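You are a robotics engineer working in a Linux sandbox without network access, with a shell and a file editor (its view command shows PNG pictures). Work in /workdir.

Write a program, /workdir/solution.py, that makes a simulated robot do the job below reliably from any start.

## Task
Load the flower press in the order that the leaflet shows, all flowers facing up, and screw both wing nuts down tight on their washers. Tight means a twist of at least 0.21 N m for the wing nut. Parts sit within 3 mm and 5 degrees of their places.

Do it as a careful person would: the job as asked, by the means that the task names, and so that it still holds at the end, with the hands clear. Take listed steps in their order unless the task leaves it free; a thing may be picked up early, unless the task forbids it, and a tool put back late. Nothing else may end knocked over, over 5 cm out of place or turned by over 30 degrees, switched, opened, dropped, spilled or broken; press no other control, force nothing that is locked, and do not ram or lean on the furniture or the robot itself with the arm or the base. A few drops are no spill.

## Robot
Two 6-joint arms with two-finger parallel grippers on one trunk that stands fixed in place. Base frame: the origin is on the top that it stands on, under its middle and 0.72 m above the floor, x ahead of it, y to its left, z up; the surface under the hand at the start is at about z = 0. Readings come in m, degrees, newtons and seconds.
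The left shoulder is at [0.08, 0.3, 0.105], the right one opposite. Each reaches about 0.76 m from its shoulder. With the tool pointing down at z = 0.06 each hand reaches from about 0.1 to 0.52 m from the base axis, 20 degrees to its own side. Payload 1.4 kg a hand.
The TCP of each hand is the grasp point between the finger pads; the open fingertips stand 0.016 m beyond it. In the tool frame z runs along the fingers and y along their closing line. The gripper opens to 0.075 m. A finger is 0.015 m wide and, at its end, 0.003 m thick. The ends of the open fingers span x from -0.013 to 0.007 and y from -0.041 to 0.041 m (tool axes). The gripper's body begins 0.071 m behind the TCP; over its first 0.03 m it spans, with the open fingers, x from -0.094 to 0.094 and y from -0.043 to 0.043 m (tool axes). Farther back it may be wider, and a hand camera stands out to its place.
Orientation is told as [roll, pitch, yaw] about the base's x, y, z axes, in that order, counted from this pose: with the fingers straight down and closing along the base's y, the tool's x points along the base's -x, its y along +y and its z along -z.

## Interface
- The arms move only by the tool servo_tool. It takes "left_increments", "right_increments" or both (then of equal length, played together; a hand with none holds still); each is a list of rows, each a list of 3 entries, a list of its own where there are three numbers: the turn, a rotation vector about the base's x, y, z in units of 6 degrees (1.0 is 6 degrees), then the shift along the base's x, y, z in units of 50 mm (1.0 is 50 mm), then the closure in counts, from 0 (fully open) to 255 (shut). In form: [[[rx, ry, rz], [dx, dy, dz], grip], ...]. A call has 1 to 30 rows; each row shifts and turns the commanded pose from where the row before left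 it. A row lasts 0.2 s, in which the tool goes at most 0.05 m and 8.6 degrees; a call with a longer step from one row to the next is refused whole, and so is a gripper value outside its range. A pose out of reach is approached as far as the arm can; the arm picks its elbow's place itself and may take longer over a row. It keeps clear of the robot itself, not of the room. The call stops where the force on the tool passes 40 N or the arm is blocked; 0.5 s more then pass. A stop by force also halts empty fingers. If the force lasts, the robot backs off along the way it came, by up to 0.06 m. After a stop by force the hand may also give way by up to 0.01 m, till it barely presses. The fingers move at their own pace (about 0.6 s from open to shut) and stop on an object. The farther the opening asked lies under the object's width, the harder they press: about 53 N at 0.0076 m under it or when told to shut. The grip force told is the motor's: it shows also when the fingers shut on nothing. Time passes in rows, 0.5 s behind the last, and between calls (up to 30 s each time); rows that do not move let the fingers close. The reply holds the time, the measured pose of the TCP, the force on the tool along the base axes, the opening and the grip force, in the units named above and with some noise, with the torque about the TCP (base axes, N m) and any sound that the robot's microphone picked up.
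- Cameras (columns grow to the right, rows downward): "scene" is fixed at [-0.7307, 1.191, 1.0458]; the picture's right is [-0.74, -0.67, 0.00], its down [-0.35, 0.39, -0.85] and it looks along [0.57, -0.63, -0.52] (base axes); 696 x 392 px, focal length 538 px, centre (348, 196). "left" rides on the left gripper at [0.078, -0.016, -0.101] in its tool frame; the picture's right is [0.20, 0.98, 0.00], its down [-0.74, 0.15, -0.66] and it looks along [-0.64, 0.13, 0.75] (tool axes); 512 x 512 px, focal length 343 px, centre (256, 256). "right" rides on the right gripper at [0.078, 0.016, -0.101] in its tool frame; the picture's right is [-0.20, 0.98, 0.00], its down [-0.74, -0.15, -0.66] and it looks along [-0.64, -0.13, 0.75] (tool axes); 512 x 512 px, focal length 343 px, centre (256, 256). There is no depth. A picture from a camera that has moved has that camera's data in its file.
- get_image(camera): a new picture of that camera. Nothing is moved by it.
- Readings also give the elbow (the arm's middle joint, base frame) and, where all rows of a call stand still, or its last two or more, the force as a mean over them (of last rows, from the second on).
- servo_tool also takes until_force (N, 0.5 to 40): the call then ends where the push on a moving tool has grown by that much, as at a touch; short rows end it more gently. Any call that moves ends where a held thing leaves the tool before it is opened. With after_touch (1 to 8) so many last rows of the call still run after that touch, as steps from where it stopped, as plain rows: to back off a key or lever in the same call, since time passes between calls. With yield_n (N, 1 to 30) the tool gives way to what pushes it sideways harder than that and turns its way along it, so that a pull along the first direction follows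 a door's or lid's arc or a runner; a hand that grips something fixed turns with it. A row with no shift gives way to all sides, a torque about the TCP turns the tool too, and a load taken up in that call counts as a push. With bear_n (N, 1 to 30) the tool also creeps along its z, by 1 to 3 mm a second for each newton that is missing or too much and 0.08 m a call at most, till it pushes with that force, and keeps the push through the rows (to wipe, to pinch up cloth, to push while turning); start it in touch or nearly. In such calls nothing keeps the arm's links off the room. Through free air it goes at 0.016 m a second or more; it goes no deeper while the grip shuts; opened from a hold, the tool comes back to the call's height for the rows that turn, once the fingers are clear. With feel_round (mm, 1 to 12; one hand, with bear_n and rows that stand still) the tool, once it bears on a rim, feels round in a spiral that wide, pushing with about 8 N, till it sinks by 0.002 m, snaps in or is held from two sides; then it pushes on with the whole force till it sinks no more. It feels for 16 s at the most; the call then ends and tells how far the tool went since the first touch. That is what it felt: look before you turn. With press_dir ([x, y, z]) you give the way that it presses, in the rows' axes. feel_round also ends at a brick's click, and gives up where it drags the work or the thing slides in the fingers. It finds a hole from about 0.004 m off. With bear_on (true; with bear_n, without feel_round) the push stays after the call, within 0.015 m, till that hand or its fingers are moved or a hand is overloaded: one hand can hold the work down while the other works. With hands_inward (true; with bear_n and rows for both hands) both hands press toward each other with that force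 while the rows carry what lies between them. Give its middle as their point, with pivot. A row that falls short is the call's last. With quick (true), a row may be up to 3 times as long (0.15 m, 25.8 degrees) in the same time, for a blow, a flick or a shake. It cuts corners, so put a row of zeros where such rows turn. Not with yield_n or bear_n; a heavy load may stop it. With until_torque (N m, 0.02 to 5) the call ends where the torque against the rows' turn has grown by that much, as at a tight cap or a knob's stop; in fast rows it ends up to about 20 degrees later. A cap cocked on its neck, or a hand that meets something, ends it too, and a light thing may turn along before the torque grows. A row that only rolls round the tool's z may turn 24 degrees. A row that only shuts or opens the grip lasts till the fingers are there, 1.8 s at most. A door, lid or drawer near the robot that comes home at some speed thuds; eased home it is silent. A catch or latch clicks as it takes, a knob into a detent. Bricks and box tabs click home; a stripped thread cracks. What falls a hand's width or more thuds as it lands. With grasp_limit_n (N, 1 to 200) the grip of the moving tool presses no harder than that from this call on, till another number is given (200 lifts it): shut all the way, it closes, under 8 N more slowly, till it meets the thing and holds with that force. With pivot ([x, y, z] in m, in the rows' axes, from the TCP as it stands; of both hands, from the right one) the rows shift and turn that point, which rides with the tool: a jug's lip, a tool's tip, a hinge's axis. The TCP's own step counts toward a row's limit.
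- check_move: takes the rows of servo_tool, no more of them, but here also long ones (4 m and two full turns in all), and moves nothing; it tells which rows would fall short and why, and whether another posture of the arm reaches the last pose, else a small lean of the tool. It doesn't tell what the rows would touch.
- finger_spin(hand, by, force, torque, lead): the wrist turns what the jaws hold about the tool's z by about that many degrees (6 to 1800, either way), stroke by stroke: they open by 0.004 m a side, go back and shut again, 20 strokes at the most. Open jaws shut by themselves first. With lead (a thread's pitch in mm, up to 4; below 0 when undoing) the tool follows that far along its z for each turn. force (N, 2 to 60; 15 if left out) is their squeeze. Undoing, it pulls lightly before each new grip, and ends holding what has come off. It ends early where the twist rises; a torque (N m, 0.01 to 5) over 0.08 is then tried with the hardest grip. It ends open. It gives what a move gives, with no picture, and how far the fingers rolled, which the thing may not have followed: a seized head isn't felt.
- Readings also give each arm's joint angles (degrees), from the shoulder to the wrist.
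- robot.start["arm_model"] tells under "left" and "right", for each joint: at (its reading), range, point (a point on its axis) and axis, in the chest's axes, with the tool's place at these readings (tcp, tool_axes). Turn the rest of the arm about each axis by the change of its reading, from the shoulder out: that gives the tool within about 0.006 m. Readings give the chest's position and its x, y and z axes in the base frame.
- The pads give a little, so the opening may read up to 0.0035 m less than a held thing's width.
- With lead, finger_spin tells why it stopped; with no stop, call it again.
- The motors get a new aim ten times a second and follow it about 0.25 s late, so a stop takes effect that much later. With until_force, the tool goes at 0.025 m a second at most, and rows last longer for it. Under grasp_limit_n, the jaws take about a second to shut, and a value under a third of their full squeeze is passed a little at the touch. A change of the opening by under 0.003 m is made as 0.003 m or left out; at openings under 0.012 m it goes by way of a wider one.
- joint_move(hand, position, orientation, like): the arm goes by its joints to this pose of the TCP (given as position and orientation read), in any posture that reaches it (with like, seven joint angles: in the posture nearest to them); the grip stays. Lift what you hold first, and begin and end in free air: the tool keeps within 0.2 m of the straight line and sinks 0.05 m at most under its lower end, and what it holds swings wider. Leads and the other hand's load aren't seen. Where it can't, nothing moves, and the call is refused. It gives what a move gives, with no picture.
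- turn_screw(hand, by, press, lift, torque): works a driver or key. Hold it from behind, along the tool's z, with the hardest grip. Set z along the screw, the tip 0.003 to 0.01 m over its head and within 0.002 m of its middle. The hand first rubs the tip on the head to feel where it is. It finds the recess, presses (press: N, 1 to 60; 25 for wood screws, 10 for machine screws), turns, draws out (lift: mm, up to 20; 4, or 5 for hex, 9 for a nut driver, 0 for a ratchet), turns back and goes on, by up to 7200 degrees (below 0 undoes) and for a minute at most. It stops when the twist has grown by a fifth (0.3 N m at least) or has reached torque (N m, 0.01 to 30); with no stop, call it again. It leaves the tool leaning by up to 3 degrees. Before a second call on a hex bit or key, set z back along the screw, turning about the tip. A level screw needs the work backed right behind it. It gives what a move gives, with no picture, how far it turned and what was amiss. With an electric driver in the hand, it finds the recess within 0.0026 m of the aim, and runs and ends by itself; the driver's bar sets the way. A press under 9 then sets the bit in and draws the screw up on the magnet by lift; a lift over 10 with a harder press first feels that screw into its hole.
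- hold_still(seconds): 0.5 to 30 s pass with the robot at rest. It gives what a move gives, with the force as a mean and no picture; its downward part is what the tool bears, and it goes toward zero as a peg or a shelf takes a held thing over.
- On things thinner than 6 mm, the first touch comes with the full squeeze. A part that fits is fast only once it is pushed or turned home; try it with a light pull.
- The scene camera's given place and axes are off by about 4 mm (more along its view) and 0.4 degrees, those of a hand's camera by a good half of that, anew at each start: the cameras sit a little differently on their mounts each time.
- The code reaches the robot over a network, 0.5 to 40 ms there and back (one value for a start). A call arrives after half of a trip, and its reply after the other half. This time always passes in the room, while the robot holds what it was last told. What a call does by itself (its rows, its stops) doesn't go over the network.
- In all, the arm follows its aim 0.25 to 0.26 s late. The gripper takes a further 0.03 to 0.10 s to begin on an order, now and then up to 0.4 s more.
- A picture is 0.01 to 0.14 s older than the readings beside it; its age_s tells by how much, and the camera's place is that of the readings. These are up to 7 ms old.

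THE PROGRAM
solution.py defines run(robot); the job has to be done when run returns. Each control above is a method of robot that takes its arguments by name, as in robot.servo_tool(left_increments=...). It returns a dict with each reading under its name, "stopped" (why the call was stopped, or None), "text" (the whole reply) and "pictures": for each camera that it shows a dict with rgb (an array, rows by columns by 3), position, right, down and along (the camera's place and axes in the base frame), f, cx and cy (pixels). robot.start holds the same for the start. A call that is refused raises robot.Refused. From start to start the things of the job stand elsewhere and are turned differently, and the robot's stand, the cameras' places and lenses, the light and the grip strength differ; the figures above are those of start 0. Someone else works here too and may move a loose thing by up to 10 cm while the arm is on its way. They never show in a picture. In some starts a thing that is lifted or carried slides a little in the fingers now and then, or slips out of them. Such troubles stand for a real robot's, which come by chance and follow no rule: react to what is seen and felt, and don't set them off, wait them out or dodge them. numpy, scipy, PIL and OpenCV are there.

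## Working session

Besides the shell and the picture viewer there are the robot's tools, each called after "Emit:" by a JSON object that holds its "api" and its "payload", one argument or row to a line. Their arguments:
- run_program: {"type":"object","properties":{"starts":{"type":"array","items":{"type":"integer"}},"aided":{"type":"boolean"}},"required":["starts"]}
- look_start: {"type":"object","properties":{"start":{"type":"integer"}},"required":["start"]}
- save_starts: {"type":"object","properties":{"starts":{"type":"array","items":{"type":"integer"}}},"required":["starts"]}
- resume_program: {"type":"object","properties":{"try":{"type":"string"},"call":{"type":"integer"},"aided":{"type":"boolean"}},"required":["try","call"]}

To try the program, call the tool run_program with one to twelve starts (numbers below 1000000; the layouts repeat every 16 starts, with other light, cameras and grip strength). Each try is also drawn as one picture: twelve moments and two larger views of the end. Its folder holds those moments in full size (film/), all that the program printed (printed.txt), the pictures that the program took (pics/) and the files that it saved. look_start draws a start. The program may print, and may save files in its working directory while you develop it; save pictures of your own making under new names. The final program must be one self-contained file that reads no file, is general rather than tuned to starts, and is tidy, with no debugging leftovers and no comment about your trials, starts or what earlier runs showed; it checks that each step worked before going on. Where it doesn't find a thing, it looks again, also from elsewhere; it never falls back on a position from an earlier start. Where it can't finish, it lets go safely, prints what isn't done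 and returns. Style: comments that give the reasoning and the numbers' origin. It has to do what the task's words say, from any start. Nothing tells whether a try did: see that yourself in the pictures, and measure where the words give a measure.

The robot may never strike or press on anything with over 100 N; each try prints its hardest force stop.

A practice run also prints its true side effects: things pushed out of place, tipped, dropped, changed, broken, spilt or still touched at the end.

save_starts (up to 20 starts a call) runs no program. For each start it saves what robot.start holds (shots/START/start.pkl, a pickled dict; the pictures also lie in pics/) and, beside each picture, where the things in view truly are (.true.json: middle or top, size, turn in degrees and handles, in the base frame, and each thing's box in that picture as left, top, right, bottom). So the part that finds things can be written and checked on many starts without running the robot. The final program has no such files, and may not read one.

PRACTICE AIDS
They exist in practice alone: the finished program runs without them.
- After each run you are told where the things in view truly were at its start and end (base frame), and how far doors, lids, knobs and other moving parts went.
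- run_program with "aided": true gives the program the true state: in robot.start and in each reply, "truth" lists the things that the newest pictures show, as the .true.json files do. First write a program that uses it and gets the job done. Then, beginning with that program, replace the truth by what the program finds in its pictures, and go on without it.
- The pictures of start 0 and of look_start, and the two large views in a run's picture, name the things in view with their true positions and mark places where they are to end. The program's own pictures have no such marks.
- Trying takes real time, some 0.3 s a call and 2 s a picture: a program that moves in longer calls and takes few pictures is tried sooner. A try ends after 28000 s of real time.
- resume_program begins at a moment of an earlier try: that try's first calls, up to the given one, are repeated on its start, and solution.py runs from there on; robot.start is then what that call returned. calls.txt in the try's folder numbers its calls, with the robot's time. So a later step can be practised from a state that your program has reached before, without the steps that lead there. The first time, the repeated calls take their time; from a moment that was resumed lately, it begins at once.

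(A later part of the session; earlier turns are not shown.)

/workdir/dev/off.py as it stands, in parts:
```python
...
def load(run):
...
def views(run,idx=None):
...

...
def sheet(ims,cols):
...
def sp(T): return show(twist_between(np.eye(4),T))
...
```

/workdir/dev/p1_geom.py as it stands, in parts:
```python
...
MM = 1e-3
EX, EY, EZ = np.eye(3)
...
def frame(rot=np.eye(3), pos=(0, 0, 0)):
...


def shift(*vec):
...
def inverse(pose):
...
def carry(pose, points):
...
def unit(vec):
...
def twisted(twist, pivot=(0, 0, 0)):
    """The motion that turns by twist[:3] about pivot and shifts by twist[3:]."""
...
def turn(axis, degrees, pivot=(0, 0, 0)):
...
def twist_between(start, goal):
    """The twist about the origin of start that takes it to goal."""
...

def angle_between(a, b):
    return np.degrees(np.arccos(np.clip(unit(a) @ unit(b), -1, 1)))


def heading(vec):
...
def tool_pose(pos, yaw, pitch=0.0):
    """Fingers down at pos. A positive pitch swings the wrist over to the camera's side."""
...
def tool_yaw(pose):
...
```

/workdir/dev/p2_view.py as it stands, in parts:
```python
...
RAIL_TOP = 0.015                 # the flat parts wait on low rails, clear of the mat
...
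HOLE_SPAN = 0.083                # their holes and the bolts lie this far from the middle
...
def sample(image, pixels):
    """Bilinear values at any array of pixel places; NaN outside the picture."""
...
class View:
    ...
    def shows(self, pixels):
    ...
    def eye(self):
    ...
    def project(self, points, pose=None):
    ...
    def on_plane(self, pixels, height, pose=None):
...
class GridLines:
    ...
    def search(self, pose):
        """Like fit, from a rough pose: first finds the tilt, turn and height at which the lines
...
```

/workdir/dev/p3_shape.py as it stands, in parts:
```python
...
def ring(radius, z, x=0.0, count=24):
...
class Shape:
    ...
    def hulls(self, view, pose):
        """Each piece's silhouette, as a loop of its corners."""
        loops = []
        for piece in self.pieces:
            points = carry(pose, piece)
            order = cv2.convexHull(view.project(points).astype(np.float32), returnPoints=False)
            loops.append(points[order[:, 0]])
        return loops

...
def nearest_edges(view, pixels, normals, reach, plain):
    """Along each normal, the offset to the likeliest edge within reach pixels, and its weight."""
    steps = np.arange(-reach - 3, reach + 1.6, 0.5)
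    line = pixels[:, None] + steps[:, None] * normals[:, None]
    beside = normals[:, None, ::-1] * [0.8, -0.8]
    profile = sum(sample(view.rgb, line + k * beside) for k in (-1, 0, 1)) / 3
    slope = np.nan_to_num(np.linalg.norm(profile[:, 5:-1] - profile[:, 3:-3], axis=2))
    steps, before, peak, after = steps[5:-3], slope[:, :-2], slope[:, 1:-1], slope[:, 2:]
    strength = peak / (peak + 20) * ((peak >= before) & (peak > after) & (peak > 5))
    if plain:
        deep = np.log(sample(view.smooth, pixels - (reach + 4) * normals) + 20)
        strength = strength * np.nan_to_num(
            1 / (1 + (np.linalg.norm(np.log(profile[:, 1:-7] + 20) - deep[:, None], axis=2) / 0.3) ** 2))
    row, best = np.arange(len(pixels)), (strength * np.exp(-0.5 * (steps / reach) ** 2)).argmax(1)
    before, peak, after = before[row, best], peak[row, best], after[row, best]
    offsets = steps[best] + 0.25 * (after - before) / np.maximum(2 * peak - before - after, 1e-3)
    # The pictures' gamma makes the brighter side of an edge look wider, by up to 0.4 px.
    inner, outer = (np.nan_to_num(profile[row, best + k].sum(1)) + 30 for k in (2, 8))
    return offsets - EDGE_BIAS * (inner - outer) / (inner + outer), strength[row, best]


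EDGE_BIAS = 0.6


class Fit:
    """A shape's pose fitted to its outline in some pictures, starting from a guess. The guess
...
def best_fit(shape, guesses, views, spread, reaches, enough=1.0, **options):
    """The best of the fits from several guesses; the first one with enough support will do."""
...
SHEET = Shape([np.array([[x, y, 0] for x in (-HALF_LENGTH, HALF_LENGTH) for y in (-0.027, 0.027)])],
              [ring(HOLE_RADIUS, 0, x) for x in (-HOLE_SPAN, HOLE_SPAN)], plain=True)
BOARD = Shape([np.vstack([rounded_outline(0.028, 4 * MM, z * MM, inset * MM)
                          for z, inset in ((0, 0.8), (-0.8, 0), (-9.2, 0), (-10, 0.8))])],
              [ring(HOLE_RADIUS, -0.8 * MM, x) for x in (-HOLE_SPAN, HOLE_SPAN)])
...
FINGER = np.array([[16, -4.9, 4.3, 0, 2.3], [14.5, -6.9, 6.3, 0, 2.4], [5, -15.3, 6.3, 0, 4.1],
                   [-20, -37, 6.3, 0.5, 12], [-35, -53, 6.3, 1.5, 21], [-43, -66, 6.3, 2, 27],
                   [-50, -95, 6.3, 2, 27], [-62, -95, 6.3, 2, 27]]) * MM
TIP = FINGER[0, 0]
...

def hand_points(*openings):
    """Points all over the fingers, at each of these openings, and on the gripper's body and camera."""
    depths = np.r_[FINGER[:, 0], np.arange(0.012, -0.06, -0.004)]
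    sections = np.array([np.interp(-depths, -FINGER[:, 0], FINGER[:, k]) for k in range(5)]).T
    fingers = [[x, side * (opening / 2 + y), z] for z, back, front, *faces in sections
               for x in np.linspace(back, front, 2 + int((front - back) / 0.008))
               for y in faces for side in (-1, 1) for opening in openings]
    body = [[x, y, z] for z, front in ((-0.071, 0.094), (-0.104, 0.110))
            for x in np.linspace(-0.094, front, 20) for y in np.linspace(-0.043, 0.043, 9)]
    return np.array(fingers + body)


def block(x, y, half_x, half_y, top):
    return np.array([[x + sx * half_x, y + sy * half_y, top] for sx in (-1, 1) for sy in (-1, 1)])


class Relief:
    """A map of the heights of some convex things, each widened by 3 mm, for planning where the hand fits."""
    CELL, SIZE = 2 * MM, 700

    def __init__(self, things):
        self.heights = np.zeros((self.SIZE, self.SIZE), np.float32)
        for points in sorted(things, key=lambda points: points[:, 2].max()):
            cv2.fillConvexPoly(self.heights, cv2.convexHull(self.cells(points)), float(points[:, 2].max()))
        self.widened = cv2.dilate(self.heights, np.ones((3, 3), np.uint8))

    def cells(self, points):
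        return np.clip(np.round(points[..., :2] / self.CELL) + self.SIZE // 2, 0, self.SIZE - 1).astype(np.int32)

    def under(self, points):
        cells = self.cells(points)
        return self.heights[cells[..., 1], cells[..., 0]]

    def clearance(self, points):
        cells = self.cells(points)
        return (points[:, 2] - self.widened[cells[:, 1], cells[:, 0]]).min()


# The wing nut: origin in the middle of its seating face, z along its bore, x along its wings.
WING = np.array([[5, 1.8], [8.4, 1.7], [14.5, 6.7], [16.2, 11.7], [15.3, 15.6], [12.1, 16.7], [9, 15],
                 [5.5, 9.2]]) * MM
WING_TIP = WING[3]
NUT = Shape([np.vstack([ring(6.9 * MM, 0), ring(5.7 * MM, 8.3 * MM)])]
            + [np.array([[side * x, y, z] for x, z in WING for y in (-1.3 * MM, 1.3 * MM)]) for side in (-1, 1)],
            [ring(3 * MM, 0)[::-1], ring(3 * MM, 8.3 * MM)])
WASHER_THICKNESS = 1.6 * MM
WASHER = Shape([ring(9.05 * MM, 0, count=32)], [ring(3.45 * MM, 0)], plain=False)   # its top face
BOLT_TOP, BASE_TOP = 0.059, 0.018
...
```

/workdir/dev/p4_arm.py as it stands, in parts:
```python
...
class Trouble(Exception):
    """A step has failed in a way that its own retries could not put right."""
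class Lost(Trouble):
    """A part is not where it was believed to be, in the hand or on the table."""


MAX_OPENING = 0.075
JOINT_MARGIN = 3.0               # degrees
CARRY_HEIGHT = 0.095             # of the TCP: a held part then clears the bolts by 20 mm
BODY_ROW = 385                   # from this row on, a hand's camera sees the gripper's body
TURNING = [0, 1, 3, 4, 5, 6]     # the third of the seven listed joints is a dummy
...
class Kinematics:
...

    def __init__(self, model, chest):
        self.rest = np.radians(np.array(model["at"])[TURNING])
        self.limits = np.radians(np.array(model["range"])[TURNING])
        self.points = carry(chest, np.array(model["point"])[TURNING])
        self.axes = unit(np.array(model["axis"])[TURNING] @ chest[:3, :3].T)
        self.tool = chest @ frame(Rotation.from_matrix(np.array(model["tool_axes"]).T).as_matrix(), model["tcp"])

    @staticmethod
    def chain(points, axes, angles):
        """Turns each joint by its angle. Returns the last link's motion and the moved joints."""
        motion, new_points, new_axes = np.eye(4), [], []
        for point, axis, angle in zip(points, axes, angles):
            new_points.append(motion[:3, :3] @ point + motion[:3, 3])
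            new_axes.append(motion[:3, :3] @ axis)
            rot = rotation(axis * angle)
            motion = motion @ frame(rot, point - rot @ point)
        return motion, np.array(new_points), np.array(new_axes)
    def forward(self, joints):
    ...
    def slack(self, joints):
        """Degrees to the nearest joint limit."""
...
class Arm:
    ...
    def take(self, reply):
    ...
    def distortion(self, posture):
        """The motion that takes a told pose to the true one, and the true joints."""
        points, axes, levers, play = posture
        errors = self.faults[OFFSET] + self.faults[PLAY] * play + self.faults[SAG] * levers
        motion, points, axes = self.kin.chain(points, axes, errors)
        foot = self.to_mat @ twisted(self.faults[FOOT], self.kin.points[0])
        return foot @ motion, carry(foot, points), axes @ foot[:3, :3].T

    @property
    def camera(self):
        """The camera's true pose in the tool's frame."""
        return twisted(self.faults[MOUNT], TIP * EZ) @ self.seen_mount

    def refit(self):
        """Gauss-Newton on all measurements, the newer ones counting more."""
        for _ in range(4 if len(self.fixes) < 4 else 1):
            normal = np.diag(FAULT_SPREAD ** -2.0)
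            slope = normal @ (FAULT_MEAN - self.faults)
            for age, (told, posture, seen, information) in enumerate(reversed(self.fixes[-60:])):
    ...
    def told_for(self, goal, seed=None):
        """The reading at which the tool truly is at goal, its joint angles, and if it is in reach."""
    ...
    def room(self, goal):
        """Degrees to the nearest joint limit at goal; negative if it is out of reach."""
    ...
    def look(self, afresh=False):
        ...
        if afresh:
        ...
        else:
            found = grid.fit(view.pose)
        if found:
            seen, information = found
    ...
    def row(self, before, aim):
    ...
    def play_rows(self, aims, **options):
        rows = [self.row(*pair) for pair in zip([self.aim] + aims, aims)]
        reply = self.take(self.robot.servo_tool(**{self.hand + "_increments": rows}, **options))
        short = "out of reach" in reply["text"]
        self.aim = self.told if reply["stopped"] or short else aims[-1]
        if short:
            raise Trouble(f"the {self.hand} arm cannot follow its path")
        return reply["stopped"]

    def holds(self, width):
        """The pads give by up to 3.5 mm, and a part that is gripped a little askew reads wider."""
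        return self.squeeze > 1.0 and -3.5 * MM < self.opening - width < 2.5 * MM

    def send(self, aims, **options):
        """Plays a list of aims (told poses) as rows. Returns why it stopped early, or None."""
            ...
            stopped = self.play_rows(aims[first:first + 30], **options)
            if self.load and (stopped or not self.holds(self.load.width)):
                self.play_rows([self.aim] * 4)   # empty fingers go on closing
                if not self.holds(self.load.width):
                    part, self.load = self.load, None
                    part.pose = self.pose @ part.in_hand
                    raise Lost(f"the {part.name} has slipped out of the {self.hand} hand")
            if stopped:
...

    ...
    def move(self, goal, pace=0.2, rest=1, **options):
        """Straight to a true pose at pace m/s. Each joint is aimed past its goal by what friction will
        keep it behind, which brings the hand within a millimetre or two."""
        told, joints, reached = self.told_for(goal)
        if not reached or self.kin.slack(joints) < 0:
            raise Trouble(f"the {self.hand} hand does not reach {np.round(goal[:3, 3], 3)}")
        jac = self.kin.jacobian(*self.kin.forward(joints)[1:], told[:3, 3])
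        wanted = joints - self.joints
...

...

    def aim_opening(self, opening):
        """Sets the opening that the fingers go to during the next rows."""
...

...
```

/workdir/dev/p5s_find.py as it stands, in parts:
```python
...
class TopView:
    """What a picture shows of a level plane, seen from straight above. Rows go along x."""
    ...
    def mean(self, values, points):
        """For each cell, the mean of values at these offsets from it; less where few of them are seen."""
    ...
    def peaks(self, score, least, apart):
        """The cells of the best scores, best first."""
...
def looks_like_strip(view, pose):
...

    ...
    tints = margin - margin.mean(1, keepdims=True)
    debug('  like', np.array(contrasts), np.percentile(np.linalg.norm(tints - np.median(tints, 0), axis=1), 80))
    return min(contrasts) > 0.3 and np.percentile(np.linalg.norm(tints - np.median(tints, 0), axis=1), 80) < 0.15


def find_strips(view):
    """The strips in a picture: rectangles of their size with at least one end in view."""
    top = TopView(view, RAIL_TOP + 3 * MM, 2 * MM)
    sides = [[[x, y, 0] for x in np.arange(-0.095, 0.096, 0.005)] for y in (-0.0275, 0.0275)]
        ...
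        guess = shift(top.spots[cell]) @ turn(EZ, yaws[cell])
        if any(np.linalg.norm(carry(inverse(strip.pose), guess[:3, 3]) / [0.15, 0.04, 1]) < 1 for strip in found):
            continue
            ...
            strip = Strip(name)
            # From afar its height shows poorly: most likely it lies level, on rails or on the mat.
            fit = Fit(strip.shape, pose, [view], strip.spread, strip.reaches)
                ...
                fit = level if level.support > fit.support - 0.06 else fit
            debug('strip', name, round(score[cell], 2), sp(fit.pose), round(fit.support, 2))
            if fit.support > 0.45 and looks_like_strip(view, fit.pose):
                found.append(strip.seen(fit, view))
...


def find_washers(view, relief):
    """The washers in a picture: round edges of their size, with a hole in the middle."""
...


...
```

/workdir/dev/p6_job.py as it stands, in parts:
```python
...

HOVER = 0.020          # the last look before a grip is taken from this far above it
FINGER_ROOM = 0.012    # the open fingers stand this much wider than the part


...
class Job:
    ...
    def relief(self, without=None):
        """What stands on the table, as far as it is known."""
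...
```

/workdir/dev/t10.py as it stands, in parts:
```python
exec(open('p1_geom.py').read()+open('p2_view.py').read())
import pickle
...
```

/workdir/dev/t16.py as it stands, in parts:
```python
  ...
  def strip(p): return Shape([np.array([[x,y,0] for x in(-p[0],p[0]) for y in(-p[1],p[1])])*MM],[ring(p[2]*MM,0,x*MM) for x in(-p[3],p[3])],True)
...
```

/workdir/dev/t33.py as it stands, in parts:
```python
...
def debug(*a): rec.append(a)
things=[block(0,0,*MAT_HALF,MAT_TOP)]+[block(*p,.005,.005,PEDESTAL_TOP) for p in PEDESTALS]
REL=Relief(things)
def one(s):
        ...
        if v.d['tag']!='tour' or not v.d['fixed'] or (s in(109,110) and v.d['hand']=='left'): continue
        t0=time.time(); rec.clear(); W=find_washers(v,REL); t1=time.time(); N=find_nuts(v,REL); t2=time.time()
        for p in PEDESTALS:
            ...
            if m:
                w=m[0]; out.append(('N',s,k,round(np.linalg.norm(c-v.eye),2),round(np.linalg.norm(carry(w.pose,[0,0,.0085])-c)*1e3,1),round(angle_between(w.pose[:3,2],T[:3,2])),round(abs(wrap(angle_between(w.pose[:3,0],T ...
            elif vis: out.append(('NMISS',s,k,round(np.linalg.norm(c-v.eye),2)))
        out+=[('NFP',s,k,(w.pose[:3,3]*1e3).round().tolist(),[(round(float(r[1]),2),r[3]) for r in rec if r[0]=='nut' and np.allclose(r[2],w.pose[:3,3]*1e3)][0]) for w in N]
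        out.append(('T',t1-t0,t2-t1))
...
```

View /tmp/s.png

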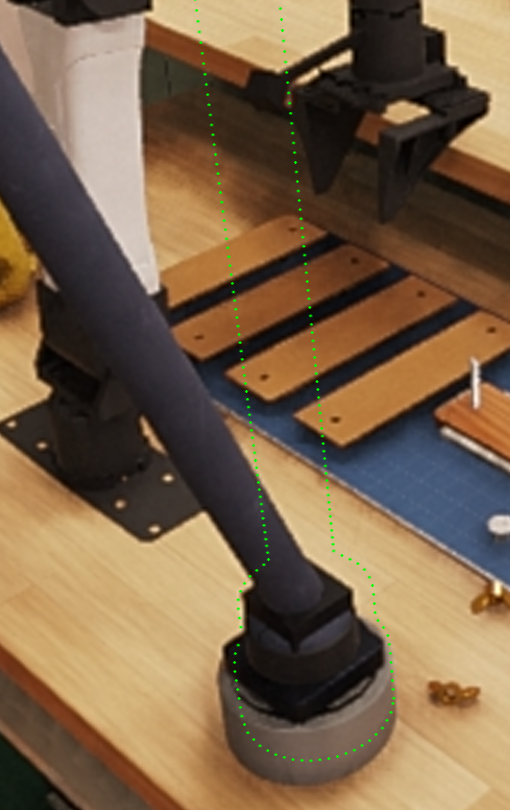

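```bash
cd /workdir/dev && python3 - <<'EOF'
s=open('p3_shape.py').read()
a=s.index('def hand_points'); b=s.index('# The wing nut: origin')
s=s[:a]+'''def hand_points(*openings):
    """Points all over the fingers, at each of these openings, and on the gripper's body and camera."""
    depths = np.r_[FINGER[:, 0], np.arange(0.012, -0.06, -0.004)]
    sections = np.array([np.interp(-depths, -FINGER[:, 0], FINGER[:, k]) for k in range(5)]).T
    fingers = [[x, side * (opening / 2 + y), z] for z, back, front, *faces in sections
               for x in np.linspace(back, front, 2 + int((front - back) / 0.008))
               for y in faces for side in (-1, 1) for opening in openings]
    body = [[x, y, z] for z, front in ((-0.071, 0.094), (-0.104, 0.110))
            for x in np.linspace(-0.094, front, 26) for y in np.linspace(-0.043, 0.043, 12)]
    return np.array(fingers + body)


def block(x, y, half_x, half_y, top):
    return np.array([[x + sx * half_x, y + sy * half_y, top] for sx in (-1, 1) for sy in (-1, 1)])


class Relief:
    """A map of the heights of some convex things, for planning where the hand fits."""
    CELL, SIZE = MM, 1500

    def __init__(self, things):
        self.heights = np.zeros((self.SIZE, self.SIZE), np.float32)
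        for points in sorted(things, key=lambda points: points[:, 2].max()):
            cv2.fillConvexPoly(self.heights, cv2.convexHull(self.cells(points)), float(points[:, 2].max()))
        self.widened = cv2.dilate(self.heights, np.ones((5, 5), np.uint8))

    def cells(self, points):
        return np.clip(np.round(points[..., :2] / self.CELL) + self.SIZE // 2, 0, self.SIZE - 1).astype(np.int32)

    def under(self, points):
        cells = self.cells(points)
        return self.heights[cells[..., 1], cells[..., 0]].astype(float)

    def clearance(self, tool, hand):
        """How far the hand could sink. It keeps 2 mm from things sideways, and above them from 0.3 mm
        at the fingertips to 5 mm at the body."""
        points = carry(tool, hand)
        cells = self.cells(points)
        margins = 0.3 * MM + 0.06 * np.maximum(TIP - 5 * MM - hand[:, 2], 0)
        return (points[:, 2] - margins - self.widened[cells[:, 1], cells[:, 0]]).min()


'''+s[b:]
s=s.replace("EDGE_BIAS * (inner","0.6 * (inner").replace("\n\nEDGE_BIAS = 0.6\n","")
open('p3_shape.py','w').write(s)

s=open('p4_arm.py').read()
s=s.replace('''            found = grid.fit(view.pose)
''','''            found = grid.fit(view.pose) or len(grid.pixels) > 800 and grid.search(view.pose)
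''')
s=s.replace('''    def holds(self, width):
        """The pads give by up to 3.5 mm, and a part that is gripped a little askew reads wider."""
        return self.squeeze > 1.0 and -3.5 * MM < self.opening - width < 2.5 * MM

''','''    @property
    def holds(self):
        return self.squeeze > 1.0 and self.opening > 3 * MM

''')
s=s.replace("not self.holds(self.load.width))","not self.holds)").replace("if not self.holds(self.load.width):","if not self.holds:")
s=s.replace('''                    raise Lost(f"the {part.name} has slipped out of the {self.hand} hand")''','''                    raise Lost(part, f"has slipped out of the {self.hand} hand")''')
s=s.replace('''    """A part is not where it was believed to be, in the hand or on the table."""
''','''    """A part is not where it was believed to be, in the hand or on the table."""

    def __init__(self, part, what):
        super().__init__(f"the {part.name} {what}")
        self.part = part
''')
s=s.replace('''        reply = self.take(self.robot.servo_tool(**{self.hand + "_increments": rows}, **options))
''','''        try:
            reply = self.take(self.robot.servo_tool(**{self.hand + "_increments": rows}, **options))
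        except self.robot.Refused as refusal:
            raise Trouble(f"a move of the {self.hand} arm was refused: {refusal}") from refusal
''')
s=s.replace('''        """Straight to a true pose at pace m/s. Each joint is aimed past its goal by what friction will
        keep it behind, which brings the hand within a millimetre or two."""
        told, joints, reached = self.told_for(goal)
        if not reached or self.kin.slack(joints) < 0:
            raise Trouble(f"the {self.hand} hand does not reach {np.round(goal[:3, 3], 3)}")
''','''        """Straight to a true pose at pace m/s."""
        told, joints, reached = self.told_for(goal)
        if not reached or self.kin.slack(joints) < 0:
            raise Trouble(f"the {self.hand} hand does not reach {np.round(goal[:3, 3], 3)}")
        return self.steer(told, joints, pace, rest, **options)

    def steer(self, told, joints, pace, rest, **options):
        """Straight to a told pose. Each joint is aimed past its goal by what friction will keep it
        behind, which brings the hand within a millimetre or two."""
''')
a=s.index('    @staticmethod\n    def over'); b=s.index('    def aim_opening')
s=s[:a]+'''    def over(self, pose):
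        """The pose from which the hand goes down to a pose: at carrying height and about upright, clear
        of the robot's mast, and nearer to the shoulder if the wrist can't stay upright so far out."""
        pitch = np.clip(np.degrees(np.arctan2(pose[2, 0], -pose[2, 2])), 0, 20)
        spot = carry(inverse(self.to_mat), pose[:3, 3])
        spot[0] = max(spot[0], CLEAR_OF_MAST)
        out = (spot - self.kin.points[0]) * [1, 1, 0]
        poses = [tool_pose([*carry(self.to_mat, spot - back * unit(out))[:2], max(CARRY_HEIGHT, pose[2, 3])],
                           tool_yaw(pose), pitch) for back in np.arange(0, max(np.linalg.norm(out) - 0.3, MM), 0.03)]
        return next((over for over in poses if self.room(over) > JOINT_MARGIN), poses[0])

    def way_up(self, pose):
        """The poses by which the hand leaves a pose: first straight up, if it is to go sideways or right itself."""
        over = self.over(pose)
        aside = apart(shift(0, 0, over[2, 3] - pose[2, 3]) @ pose, over) > 0.012
        return [shift(0, 0, HOVER) @ pose] * bool(aside and pose[2, 3] < CARRY_HEIGHT - HOVER) + [over]

    def rise(self):
        way = self.way_up(self.pose)
        if apart(self.pose, way[-1]) > 8 * MM:
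            for pose in way:
                self.move(pose, 0.1, rest=0)

    def travel(self, goal):
        """Up, across and down to goal."""
        if apart(shift(0, 0, goal[2, 3] - self.pose[2, 3]) @ self.pose, goal) > 0.012:
            self.rise()
            over = self.over(goal)
            if apart(over, goal) > 8 * MM:
                self.move(over, rest=0)
        self.move(goal, 0.1 if goal[2, 3] < CARRY_HEIGHT - 5 * MM else 0.2)

    def swing(self, degrees):
        """To the posture that it had at the start, swung outward about the shoulder."""
        joints = self.kin.rest + np.radians(degrees * self.side * np.sign(self.kin.axes[0, 2])) * np.eye(6)[0]
        told = self.kin.forward(joints)[0]
        if apart(self.told, told) > 0.01:
            self.steer(told, joints, 0.2, 0)

    def follows(self, poses):
        """Whether the robot itself finds the way through these poses clear of its own body."""
        aims = [self.aim] + [self.told_for(pose)[0] for pose in self.way_up(self.pose) + poses]
        rows = [self.row(*pair) for pair in zip(aims, aims[1:])]
        return "fall short" not in self.robot.check_move(**{self.hand + "_increments": rows})["text"]

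'''+s[b:]
s=s.replace("BODY_ROW = 385 ","HOVER = 0.020                    # the last look before a grip is taken from this far above it\nCLEAR_OF_MAST = 0.18             # from this x on, in the base frame, the hand may stand at any yaw\nBODY_ROW = 385 ")
open('p4_arm.py','w').write(s)

s=open('p1_geom.py').read()
s=s.replace('''def angle_between''','''def apart(a, b):
    """How far two poses are apart; a turn counts by the way that it makes at 0.1 m."""
    return np.linalg.norm(twist_between(a, b) * [0.1, 0.1, 0.1, 1, 1, 1])


def between(start, goal, share):
    return twisted(twist_between(start, goal) * share, start[:3, 3]) @ start


def angle_between''')
open('p1_geom.py','w').write(s)
EOF
cat > p5_parts.py <<'EOF'


# ---------------------------------------------------------------------------
# The parts, and the ways to take them
# ---------------------------------------------------------------------------

HARDEST = 200                    # as a grip limit, this lifts the limit
FINGER_ROOM = 0.012              # the open fingers stand this much wider than the part


class Grip:
    """A point of a part between the pads, which close along a line of it (both in the part's frame).
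    depths: how far the fingertips should reach past the point, and how far they must."""

    def __init__(self, part, point, closing, pitch, depths, widths=None):
        self.part, self.point, self.closing, self.pitch, self.depths = part, point, closing, pitch, depths
        self.exact = widths is None  # whether the part stays as it lies when the fingers close
        # The pads give by up to 3.5 mm, and a part that is gripped a little askew reads wider.
        self.widths = widths or (part.width - 3.5 * MM, part.width + 2.5 * MM)
        self.opening = self.widths[1] - 2.5 * MM + FINGER_ROOM
        self.hand = hand_points(np.mean(self.widths), self.opening)

    def tool(self, relief, pose=None):
        """The tool's pose, as deep as the things around allow; None if that is not deep enough."""
        pose = self.part.pose if pose is None else pose
        point, closing = carry(pose, self.point), pose[:3, :3] @ self.closing
        if not self.exact:
            closing = unit(closing * [1, 1, 0])
        down = unit(closing[2] * closing - EZ)
        tool = (frame(np.c_[np.cross(closing, down), closing, down], point) @ turn(EY, -self.pitch)
                @ shift(0, 0, self.depths[0] - TIP))
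        tool = shift(0, 0, max(0, -relief.clearance(tool, self.hand))) @ tool
        return tool if TIP - carry(inverse(tool), point)[2] > self.depths[1] else None


class Part:
    """A loose part. pose is where it was last seen; in_hand is its pose in the tool's frame."""
    # How far off a pose may be when it is looked at again (degrees, metres), for the fits.
    spread = (2, 3, 3, 4 * MM, 4 * MM, 3 * MM)
    reaches = (10, 6, 4, 2.5, 1.5)
    size = (0.015, 0.015)            # two sightings within this of each other are of the same part

    def __init__(self, name, shape, width, squeeze, holes):
        self.name, self.shape = name, shape
        self.width, self.squeeze = width, squeeze   # between the fingers, and their force in N
        self.holes = np.array(holes, float)         # where the bolts enter it
        self.pose = self.in_hand = self.grip = self.merit = None

    def seen(self, fit, view):
        """Takes a fit as its pose. Its merit is the greater, the more of it showed and the nearer."""
        self.pose = fit.pose
        self.merit = fit.support ** 2 * fit.count / np.linalg.norm(fit.pose[:3, 3] - view.eye)
        return self

    def corners(self, pose=None):
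        return carry(self.pose if pose is None else pose, np.vstack(self.shape.pieces))

    def covers(self, spot):
        return np.linalg.norm(carry(inverse(self.pose), spot)[:2] / self.size) < 1

    def resting(self, pose, relief, gap=0.0):
        """The pose raised or lowered till the part is gap above what lies under it."""
        corners = self.corners(pose)
        corners = np.vstack([corners] + [corners * share + corners[::-1] * (1 - share) for share in SHARES])
        return shift(0, 0, gap - (corners[:, 2] - relief.under(corners)).min()) @ pose

    def refit(self, views, guess=None):
        """The best fit within a centimetre or so of a guess."""
        guess = self.pose if guess is None else guess
        guesses = [shift(x * MM, y * MM, 0) @ guess for x in (0, -6, 6) for y in (0, -6, 6)]
        return best_fit(self.shape, guesses, views, self.spread, self.reaches, 0.55)


class Strip(Part):
    """A pad, a blotter or the lid. It is held by its long edges, so nothing touches the flowers."""
    size = (0.15, 0.04)

    def __init__(self, name):
        # The gentlest grips that keep them from turning in the fingers; far too little to buckle a sheet.
        shape, width, self.thickness, squeeze = {"pad": (SHEET, 0.054, 0.004, 8), "lid": (BOARD, 0.056, 0.010, 25)
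                                                 }.get(name, (SHEET, 0.054, 0.002, 5))
        super().__init__(name, shape, width, squeeze, [[x, 0, -self.thickness] for x in (-HOLE_SPAN, HOLE_SPAN)])

    def grips(self):
        """Near its middle, so that it hangs level, and with both holes in the camera's view.
        The first ones bring it onto the press the way round that the leaflet draws."""
        depths = (min(self.thickness + 3 * MM, 10 * MM), 0.0)
        return [Grip(self, way * x * EX, way * EY, pitch, depths) for way in (1, -1)
                for pitch in (15, 28, 0) for x in (-0.018, 0.0, -0.036, 0.018)]


class Washer(Part):
    spread = (1, 1, 0, 3 * MM, 3 * MM, 0.2 * MM)   # it lies flat, at a height that is known
    reaches = (6, 4, 2.5, 1.5)
    thickness = WASHER_THICKNESS

    def __init__(self):
        super().__init__("washer", WASHER, 0.018, HARDEST, [[0, 0, -WASHER_THICKNESS]])

    def grips(self):
        return [Grip(self, np.zeros(3), self.pose[:3, :3].T @ turn(EZ, yaw)[:3, 1], pitch, (3.2 * MM, 0.0))
                for pitch in (0, 20, 40, -25) for yaw in (-90, 90, -60, 60, -120, 120, -30, 30, 0, -150, 150, 180)]


class Nut(Part):
    """A wing nut. It is handled by the tips of its wings, and by its hub where they can't be reached."""
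    TILTS = (117, 97, 133, 149)      # of its bore: lying on the flat, or partly on the mat's edge
    spread = (6, 4, 6, 3 * MM, 3 * MM, 2 * MM)
    reaches = (6, 4, 4, 2.5, 1.5)
    size = (0.02, 0.025)

    def __init__(self):
        super().__init__("wing nut", NUT, 2 * WING_TIP[0], HARDEST, [[0, 0, 0]])

    @property
    def tilt(self):
        return angle_between(self.pose[:3, 2], EZ)

    def wing_grips(self, pitches):
        """The fingertips stay 5 mm above its seat, so that they clear the washer."""
        return [Grip(self, WING_TIP[1] * EZ, way * EX, pitch, (WING_TIP[1] - 5 * MM, 0.5 * MM))
                for pitch in pitches for way in (1, -1)]

    def righting_grips(self, pose):
        """The hand leans as far toward the wings as the table allows. On the raised lid it can lean the
        other way by 45 degrees (fingers' backs down) or 60 (camera down). From the tilt that is left, the
        nut falls onto its seat by itself if that is under 47 degrees; 35 leaves a margin."""
        tilt, grips = angle_between(pose[:3, 2], EZ), []
        for grip in self.wing_grips((40, 35, 30, 25, 20, -30, -25, -20, -15, -10)):
            camera_side = np.cross(pose[:3, :3] @ grip.closing, -EZ) @ pose[:3, 2]
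            left = tilt - abs(grip.pitch) - (45 if grip.pitch > 0 else 60)
            if camera_side * grip.pitch > 0 and left < 36:
                grips.append((left, grip))
        return [grip for _, grip in sorted(grips, key=lambda entry: entry[0])]

    def grips(self):
        """Any grip that will do to move it, the most upright first."""
        across = self.pose[:3, :3].T @ unit(np.cross(EZ, self.pose[:3, 0]))
        along = self.pose[:3, :3].T @ unit(self.pose[:3, 0] * [1, 1, 0])
        grips = []
        for pitch in (0, 15, -15, 30, -30, 42):
            grips += self.wing_grips([pitch])
            grips += [Grip(self, 5 * MM * EZ, way * unit(across + skew * along), pitch, (5 * MM, -1.0 * MM),
                           (5 * MM, 24 * MM)) for skew in (0, 0.45, -0.45) for way in (1, -1)]
        return grips
EOF
sed -i 's/for share in SHARES\])/for share in np.arange(0.02, 1, 0.02)])/' p5_parts.py
python3 - <<'EOF'
s=open('/workdir/dev/p5s_find.py').read()
s=s.replace("def find_strips(view):","def find_strips(view, relief, height):")
s=s.replace("top = TopView(view, RAIL_TOP + 3 * MM, 2 * MM)","top = TopView(view, height, 2 * MM)")
s=s.replace("if any(np.linalg.norm(carry(inverse(strip.pose), guess[:3, 3]) / [0.15, 0.04, 1]) < 1 for strip in found):","if any(strip.covers(guess[:3, 3]) for strip in found):")
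a=s.index("            # From afar its height"); b=s.index("            debug('strip'")
s=s[:a]+'''            # From afar its height shows poorly: most likely it lies level on what is under it.
            fit = Fit(strip.shape, pose, [view], strip.spread, strip.reaches)
            level = strip.resting(shift(pose[:3, 3]) @ turn(EZ, heading(pose[:3, 0])), relief)
            level[:3, 3] = view.on_plane(view.project(pose[:3, 3]), level[2, 3])
            level = Fit(strip.shape, level, [view], (0.2, 0.2, 3, 4 * MM, 4 * MM, 0.2 * MM), strip.reaches)
            fit = level if level.support > fit.support - 0.08 else fit
'''+s[b:]
s=s.replace("            debug('strip', name, round(score[cell], 2), sp(fit.pose), round(fit.support, 2))\n","")
s=s.replace("    debug('  like', np.array(contrasts), np.percentile(np.linalg.norm(tints - np.median(tints, 0), axis=1), 80))\n","")
s=s.replace("axis=1), 80) < 0.15","axis=1), 80) < 0.2")
a=s.index("def find_washers")
s=s[:a]+'''def find_washers(view, relief, height):
    """The washers in a picture: round edges of their size, with a grey face and a hole in the middle."""
    top = TopView(view, height, MM, 0.3)
    edges = {angle: cv2.dilate(top.edges(turn(EZ, angle)[:2, 0]), np.ones((2, 2), np.uint8))
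             for angle in range(0, 180, 15)}
    # Lying lower or higher than the plane, it looks smaller or larger in it.
    score = np.max([np.mean([top.mean(edge, carry(turn(EZ, angle), [[radius, 0, 0], [-radius, 0, 0]]))
                             for angle, edge in edges.items()], 0) for radius in (8 * MM, 9 * MM, 10.5 * MM)], 0)
    found = []
    for cell in top.peaks(score, 0.3, 0.01)[:8]:
        washer, pixel = Washer(), view.project(top.spots[cell])
        guess = shift(relief.met(view, pixel, washer.thickness))
        fit = Fit(washer.shape, guess, [view], washer.spread, washer.reaches)
        pixels = view.project(carry(fit.pose, ring(6.2 * MM, 0)))
        face = np.median(np.log(sample(view.smooth, pixels) + 20), 0)
        if fit.support > 0.5 and view.shows(pixels).all() and np.ptp(face) < 0.3:
            found.append(washer.seen(fit, view))
    return found


def find_nuts(view, relief, height, views=None, around=None):
    """The wing nuts in a picture, or those around one spot, each fitted to all of views.
    They are the only small things that are yellower than what surrounds them."""
    top = TopView(view, height, MM, 0.3)
    yellow = np.where(top.seen, top.level[..., 1] - top.level[..., 2], 9).astype(np.float32)
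    ground = cv2.morphologyEx(yellow, cv2.MORPH_OPEN, cv2.getStructuringElement(cv2.MORPH_ELLIPSE, (23, 23)))
    brass = np.clip((yellow - ground - 0.12) / 0.15, 0, 1) * top.seen * (yellow > 0.3)
    score = cv2.GaussianBlur(brass, (0, 0), 7)
    if around is not None:
        score *= np.linalg.norm(top.spots - around, axis=-1) < 0.025
    found = []
    for cell in top.peaks(score, 0.18, 0.012)[:6]:
        nut, middle = Nut(), relief.met(view, view.project(top.spots[cell]), 7 * MM)
        near = cv2.getRectSubPix(brass, (71, 71), (float(cell[1]), float(cell[0])))
        matches = []
        for tilt in (0,) + Nut.TILTS:
            for yaw in range(0, 360 if tilt else 180, 15):
                pose = nut.resting(shift(middle) @ turn(EZ, yaw) @ turn(EX, tilt) @ shift(0, 0, -8 * MM), relief)
                shadow = np.zeros((49, 49), np.float32)
                for loop in NUT.hulls(view, pose):
                    cells = (view.on_plane(view.project(loop), height) - top.spots[cell])[:, 1::-1] / MM + 24
                    cv2.fillConvexPoly(shadow, np.round(cells).astype(np.int32), 1)
                overlap = 2 * cv2.matchTemplate(near, shadow, cv2.TM_CCORR) / (shadow.sum() + near.sum())
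                step = np.array(np.unravel_index(overlap.argmax(), overlap.shape)) - 11
                matches.append((overlap.max(), shift(step * MM, 0) @ pose))
        matches.sort(key=lambda match: -match[0])
        if matches[0][0] > (0.5 if around is None else 0.3):
            fit = best_fit(NUT, [pose for _, pose in matches[:8 if around is None else 20]], views or [view],
                           nut.spread, nut.reaches)
            if fit.support > 0.42:
                found.append(nut.seen(fit, view))
    return found
'''
open('/workdir/dev/p5s_find.py','w').write(s)
s=open('/workdir/dev/p3_shape.py').read()
s=s.replace('''    def clearance(self, tool''','''    def met(self, view, pixel, above):
        """Where the ray through a pixel first comes within above of a level surface."""
        spots = view.on_plane(np.tile(pixel, (150, 1)), np.linspace(BOLT_TOP, 0, 150)[:, None] + above)
        lower = spots[:, 2] - above - self.under(spots)
        floor = self.under(spots[np.argmax((lower < 0.01 * MM) & (lower > -2 * MM))])
        return view.on_plane(pixel, floor + above)

    def clearance(self, tool''')
open('/workdir/dev/p3_shape.py','w').write(s)
s=open('/workdir/dev/p5_parts.py').read()
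s=s.replace("        self.pose = fit.pose\n        self.merit","        self.pose, self.support = fit.pose, fit.support\n        self.merit").replace("self.grip = self.merit = None","self.grip = self.support = self.merit = None")
open('/workdir/dev/p5_parts.py','w').write(s)
EOF
sed -i 's/^REL=Relief(things)/REL=Relief([block(0,0,*MAT_HALF,MAT_TOP)]+[ring(.005,PEDESTAL_TOP)+[*p,0] for p in PEDESTALS])/; s/find_washers(v,REL)/find_washers(v,REL,.016)/; s/find_nuts(v,REL)/find_nuts(v,REL,.008)/' t33.py
python3 - <<'EOF'
s=open('/workdir/dev/t33.py').read()
import re
a=s.index(",len(m),[r[3]"); b=s.index("\n",a); s=s[:a]+",len(m),round(w.support,2)))"+s[b:]
a=s.index("out+=[('NFP'"); b=s.index("\n",a); s=s[:a]+"out+=[('NFP',s,k,(w.pose[:3,3]*1e3).round().tolist(),round(w.support,2)) for w in N]"+s[b:]
open('/workdir/dev/t33.py','w').write(s)
EOF
time OMP_NUM_THREADS=1 python3 t33.py 2>&1 | sed 's/np.float64//g;s/np.float32//g' | cut -c1-1200
```

```text
time [0.75 0.48]
W 157 168 miss [(96, 1, False, (0.26)), (96, 3, False, (0.25)), (96, 4, False, (0.34)), (97, 3, False, (0.24)), (103, 3, False, (0.24)), (105, 1, False, (0.26)), (105, 3, False, (0.24)), (108, 1, False, (0.34)), (109, 1, False, (0.27)), (111, 3, False, (0.24)), (111, 4, False, (0.33))]
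WFP 0 []
N 78 [[  0.22   0.5    1.     1.    24.     1.     0.47]
 [  0.28   1.55   3.5    3.    49.     1.     0.57]
 [  0.39   4.71  20.3   13.   134.6    1.     0.67]
 [  0.43   8.2  117.    67.   200.     1.     0.76]]
bad [(96, 3, (0.33), (5.4), 31, 11, 26, 1, (0.43)), (96, 12, (0.32), (6.1), 13, 11, 50, 1, (0.62)), (97, 13, (0.24), (8.2), 64, 67, 47, 1, (0.45)), (99, 3, (0.37), (7.0), 1, 10, 24, 1, (0.49)), (99, 3, (0.4), (4.2), 1, 1, 37, 1, (0.66)), (99, 4, (0.41), (2.5), 20, 13, 19, 1, (0.47)), (99, 4, (0.42), (3.4), 1, 1, 49, 1, (0.75)), (99, 10, (0.22), (3.6), 6, 8, 164, 1, (0.64)), (99, 12, (0.24), (4.4), 3, 7, 90, 1, (0.58)), (99, 13, (0.23), (3.5), 2, 1, 168, 1, (0.65)), (100, 4, (0.43), (1.9), 15, 6, 20, 1, (0.55)), (102, 4, (0.41), (7.6), 117, 54, 13, 1, (0.42)), (102, 4, (0.32), (1.6), 19, 7, 32, 1, (0.46)), (102, 11, (0.22), (3.1), 4, 1, 92, 1, (0.49)), (102, 12, (0.34), (3.1), 5, 4, 35, 1, (0.52)), (105, 11, (0.34), (1.3), 12, 12, 26, 1, (0.45)), (107, 3, (0.38), (4.2), 21, 8, 25, 1, (0.49)), (107, 4, (0.4), (1.9), 8, 11, 22, 1, (0.53)), (107, 4, (0.29), (4.1), 4, 1, 68, 1, (0.62)), (107, 12, (0.38), (1.5), 91, 63, 24, 1, (0.48)), (107, 13, (0.28), (5.9), 102, 55, 34, 1, (0.46)), (107, 15, (0.34), (3.6), 17, 2, 54, 1, (0.59)), (109, 3, (0.35), (4.1), 21, 14, 31, 1, (0.53)), (110, 3, (0.35), (5.2), 14, 14, 42, 1, (0.57)), (110, 4, (0.39), (4.5), 13, 13, 28, 1, (0.56)), (111, 12, (0.3
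NMISS [(96, 4, (0.35)), (102, 10, (0.22))]
NFP 3 [(99, 5, [38.0, 113.0, 15.0], (0.48)), (100, 1, [20.0, -60.0, 17.0], (0.43)), (105, 5, [26.0, -87.0, 20.0], (0.42))]
real	1m43.132s
user	3m2.790s
sys	0m1.954s
```

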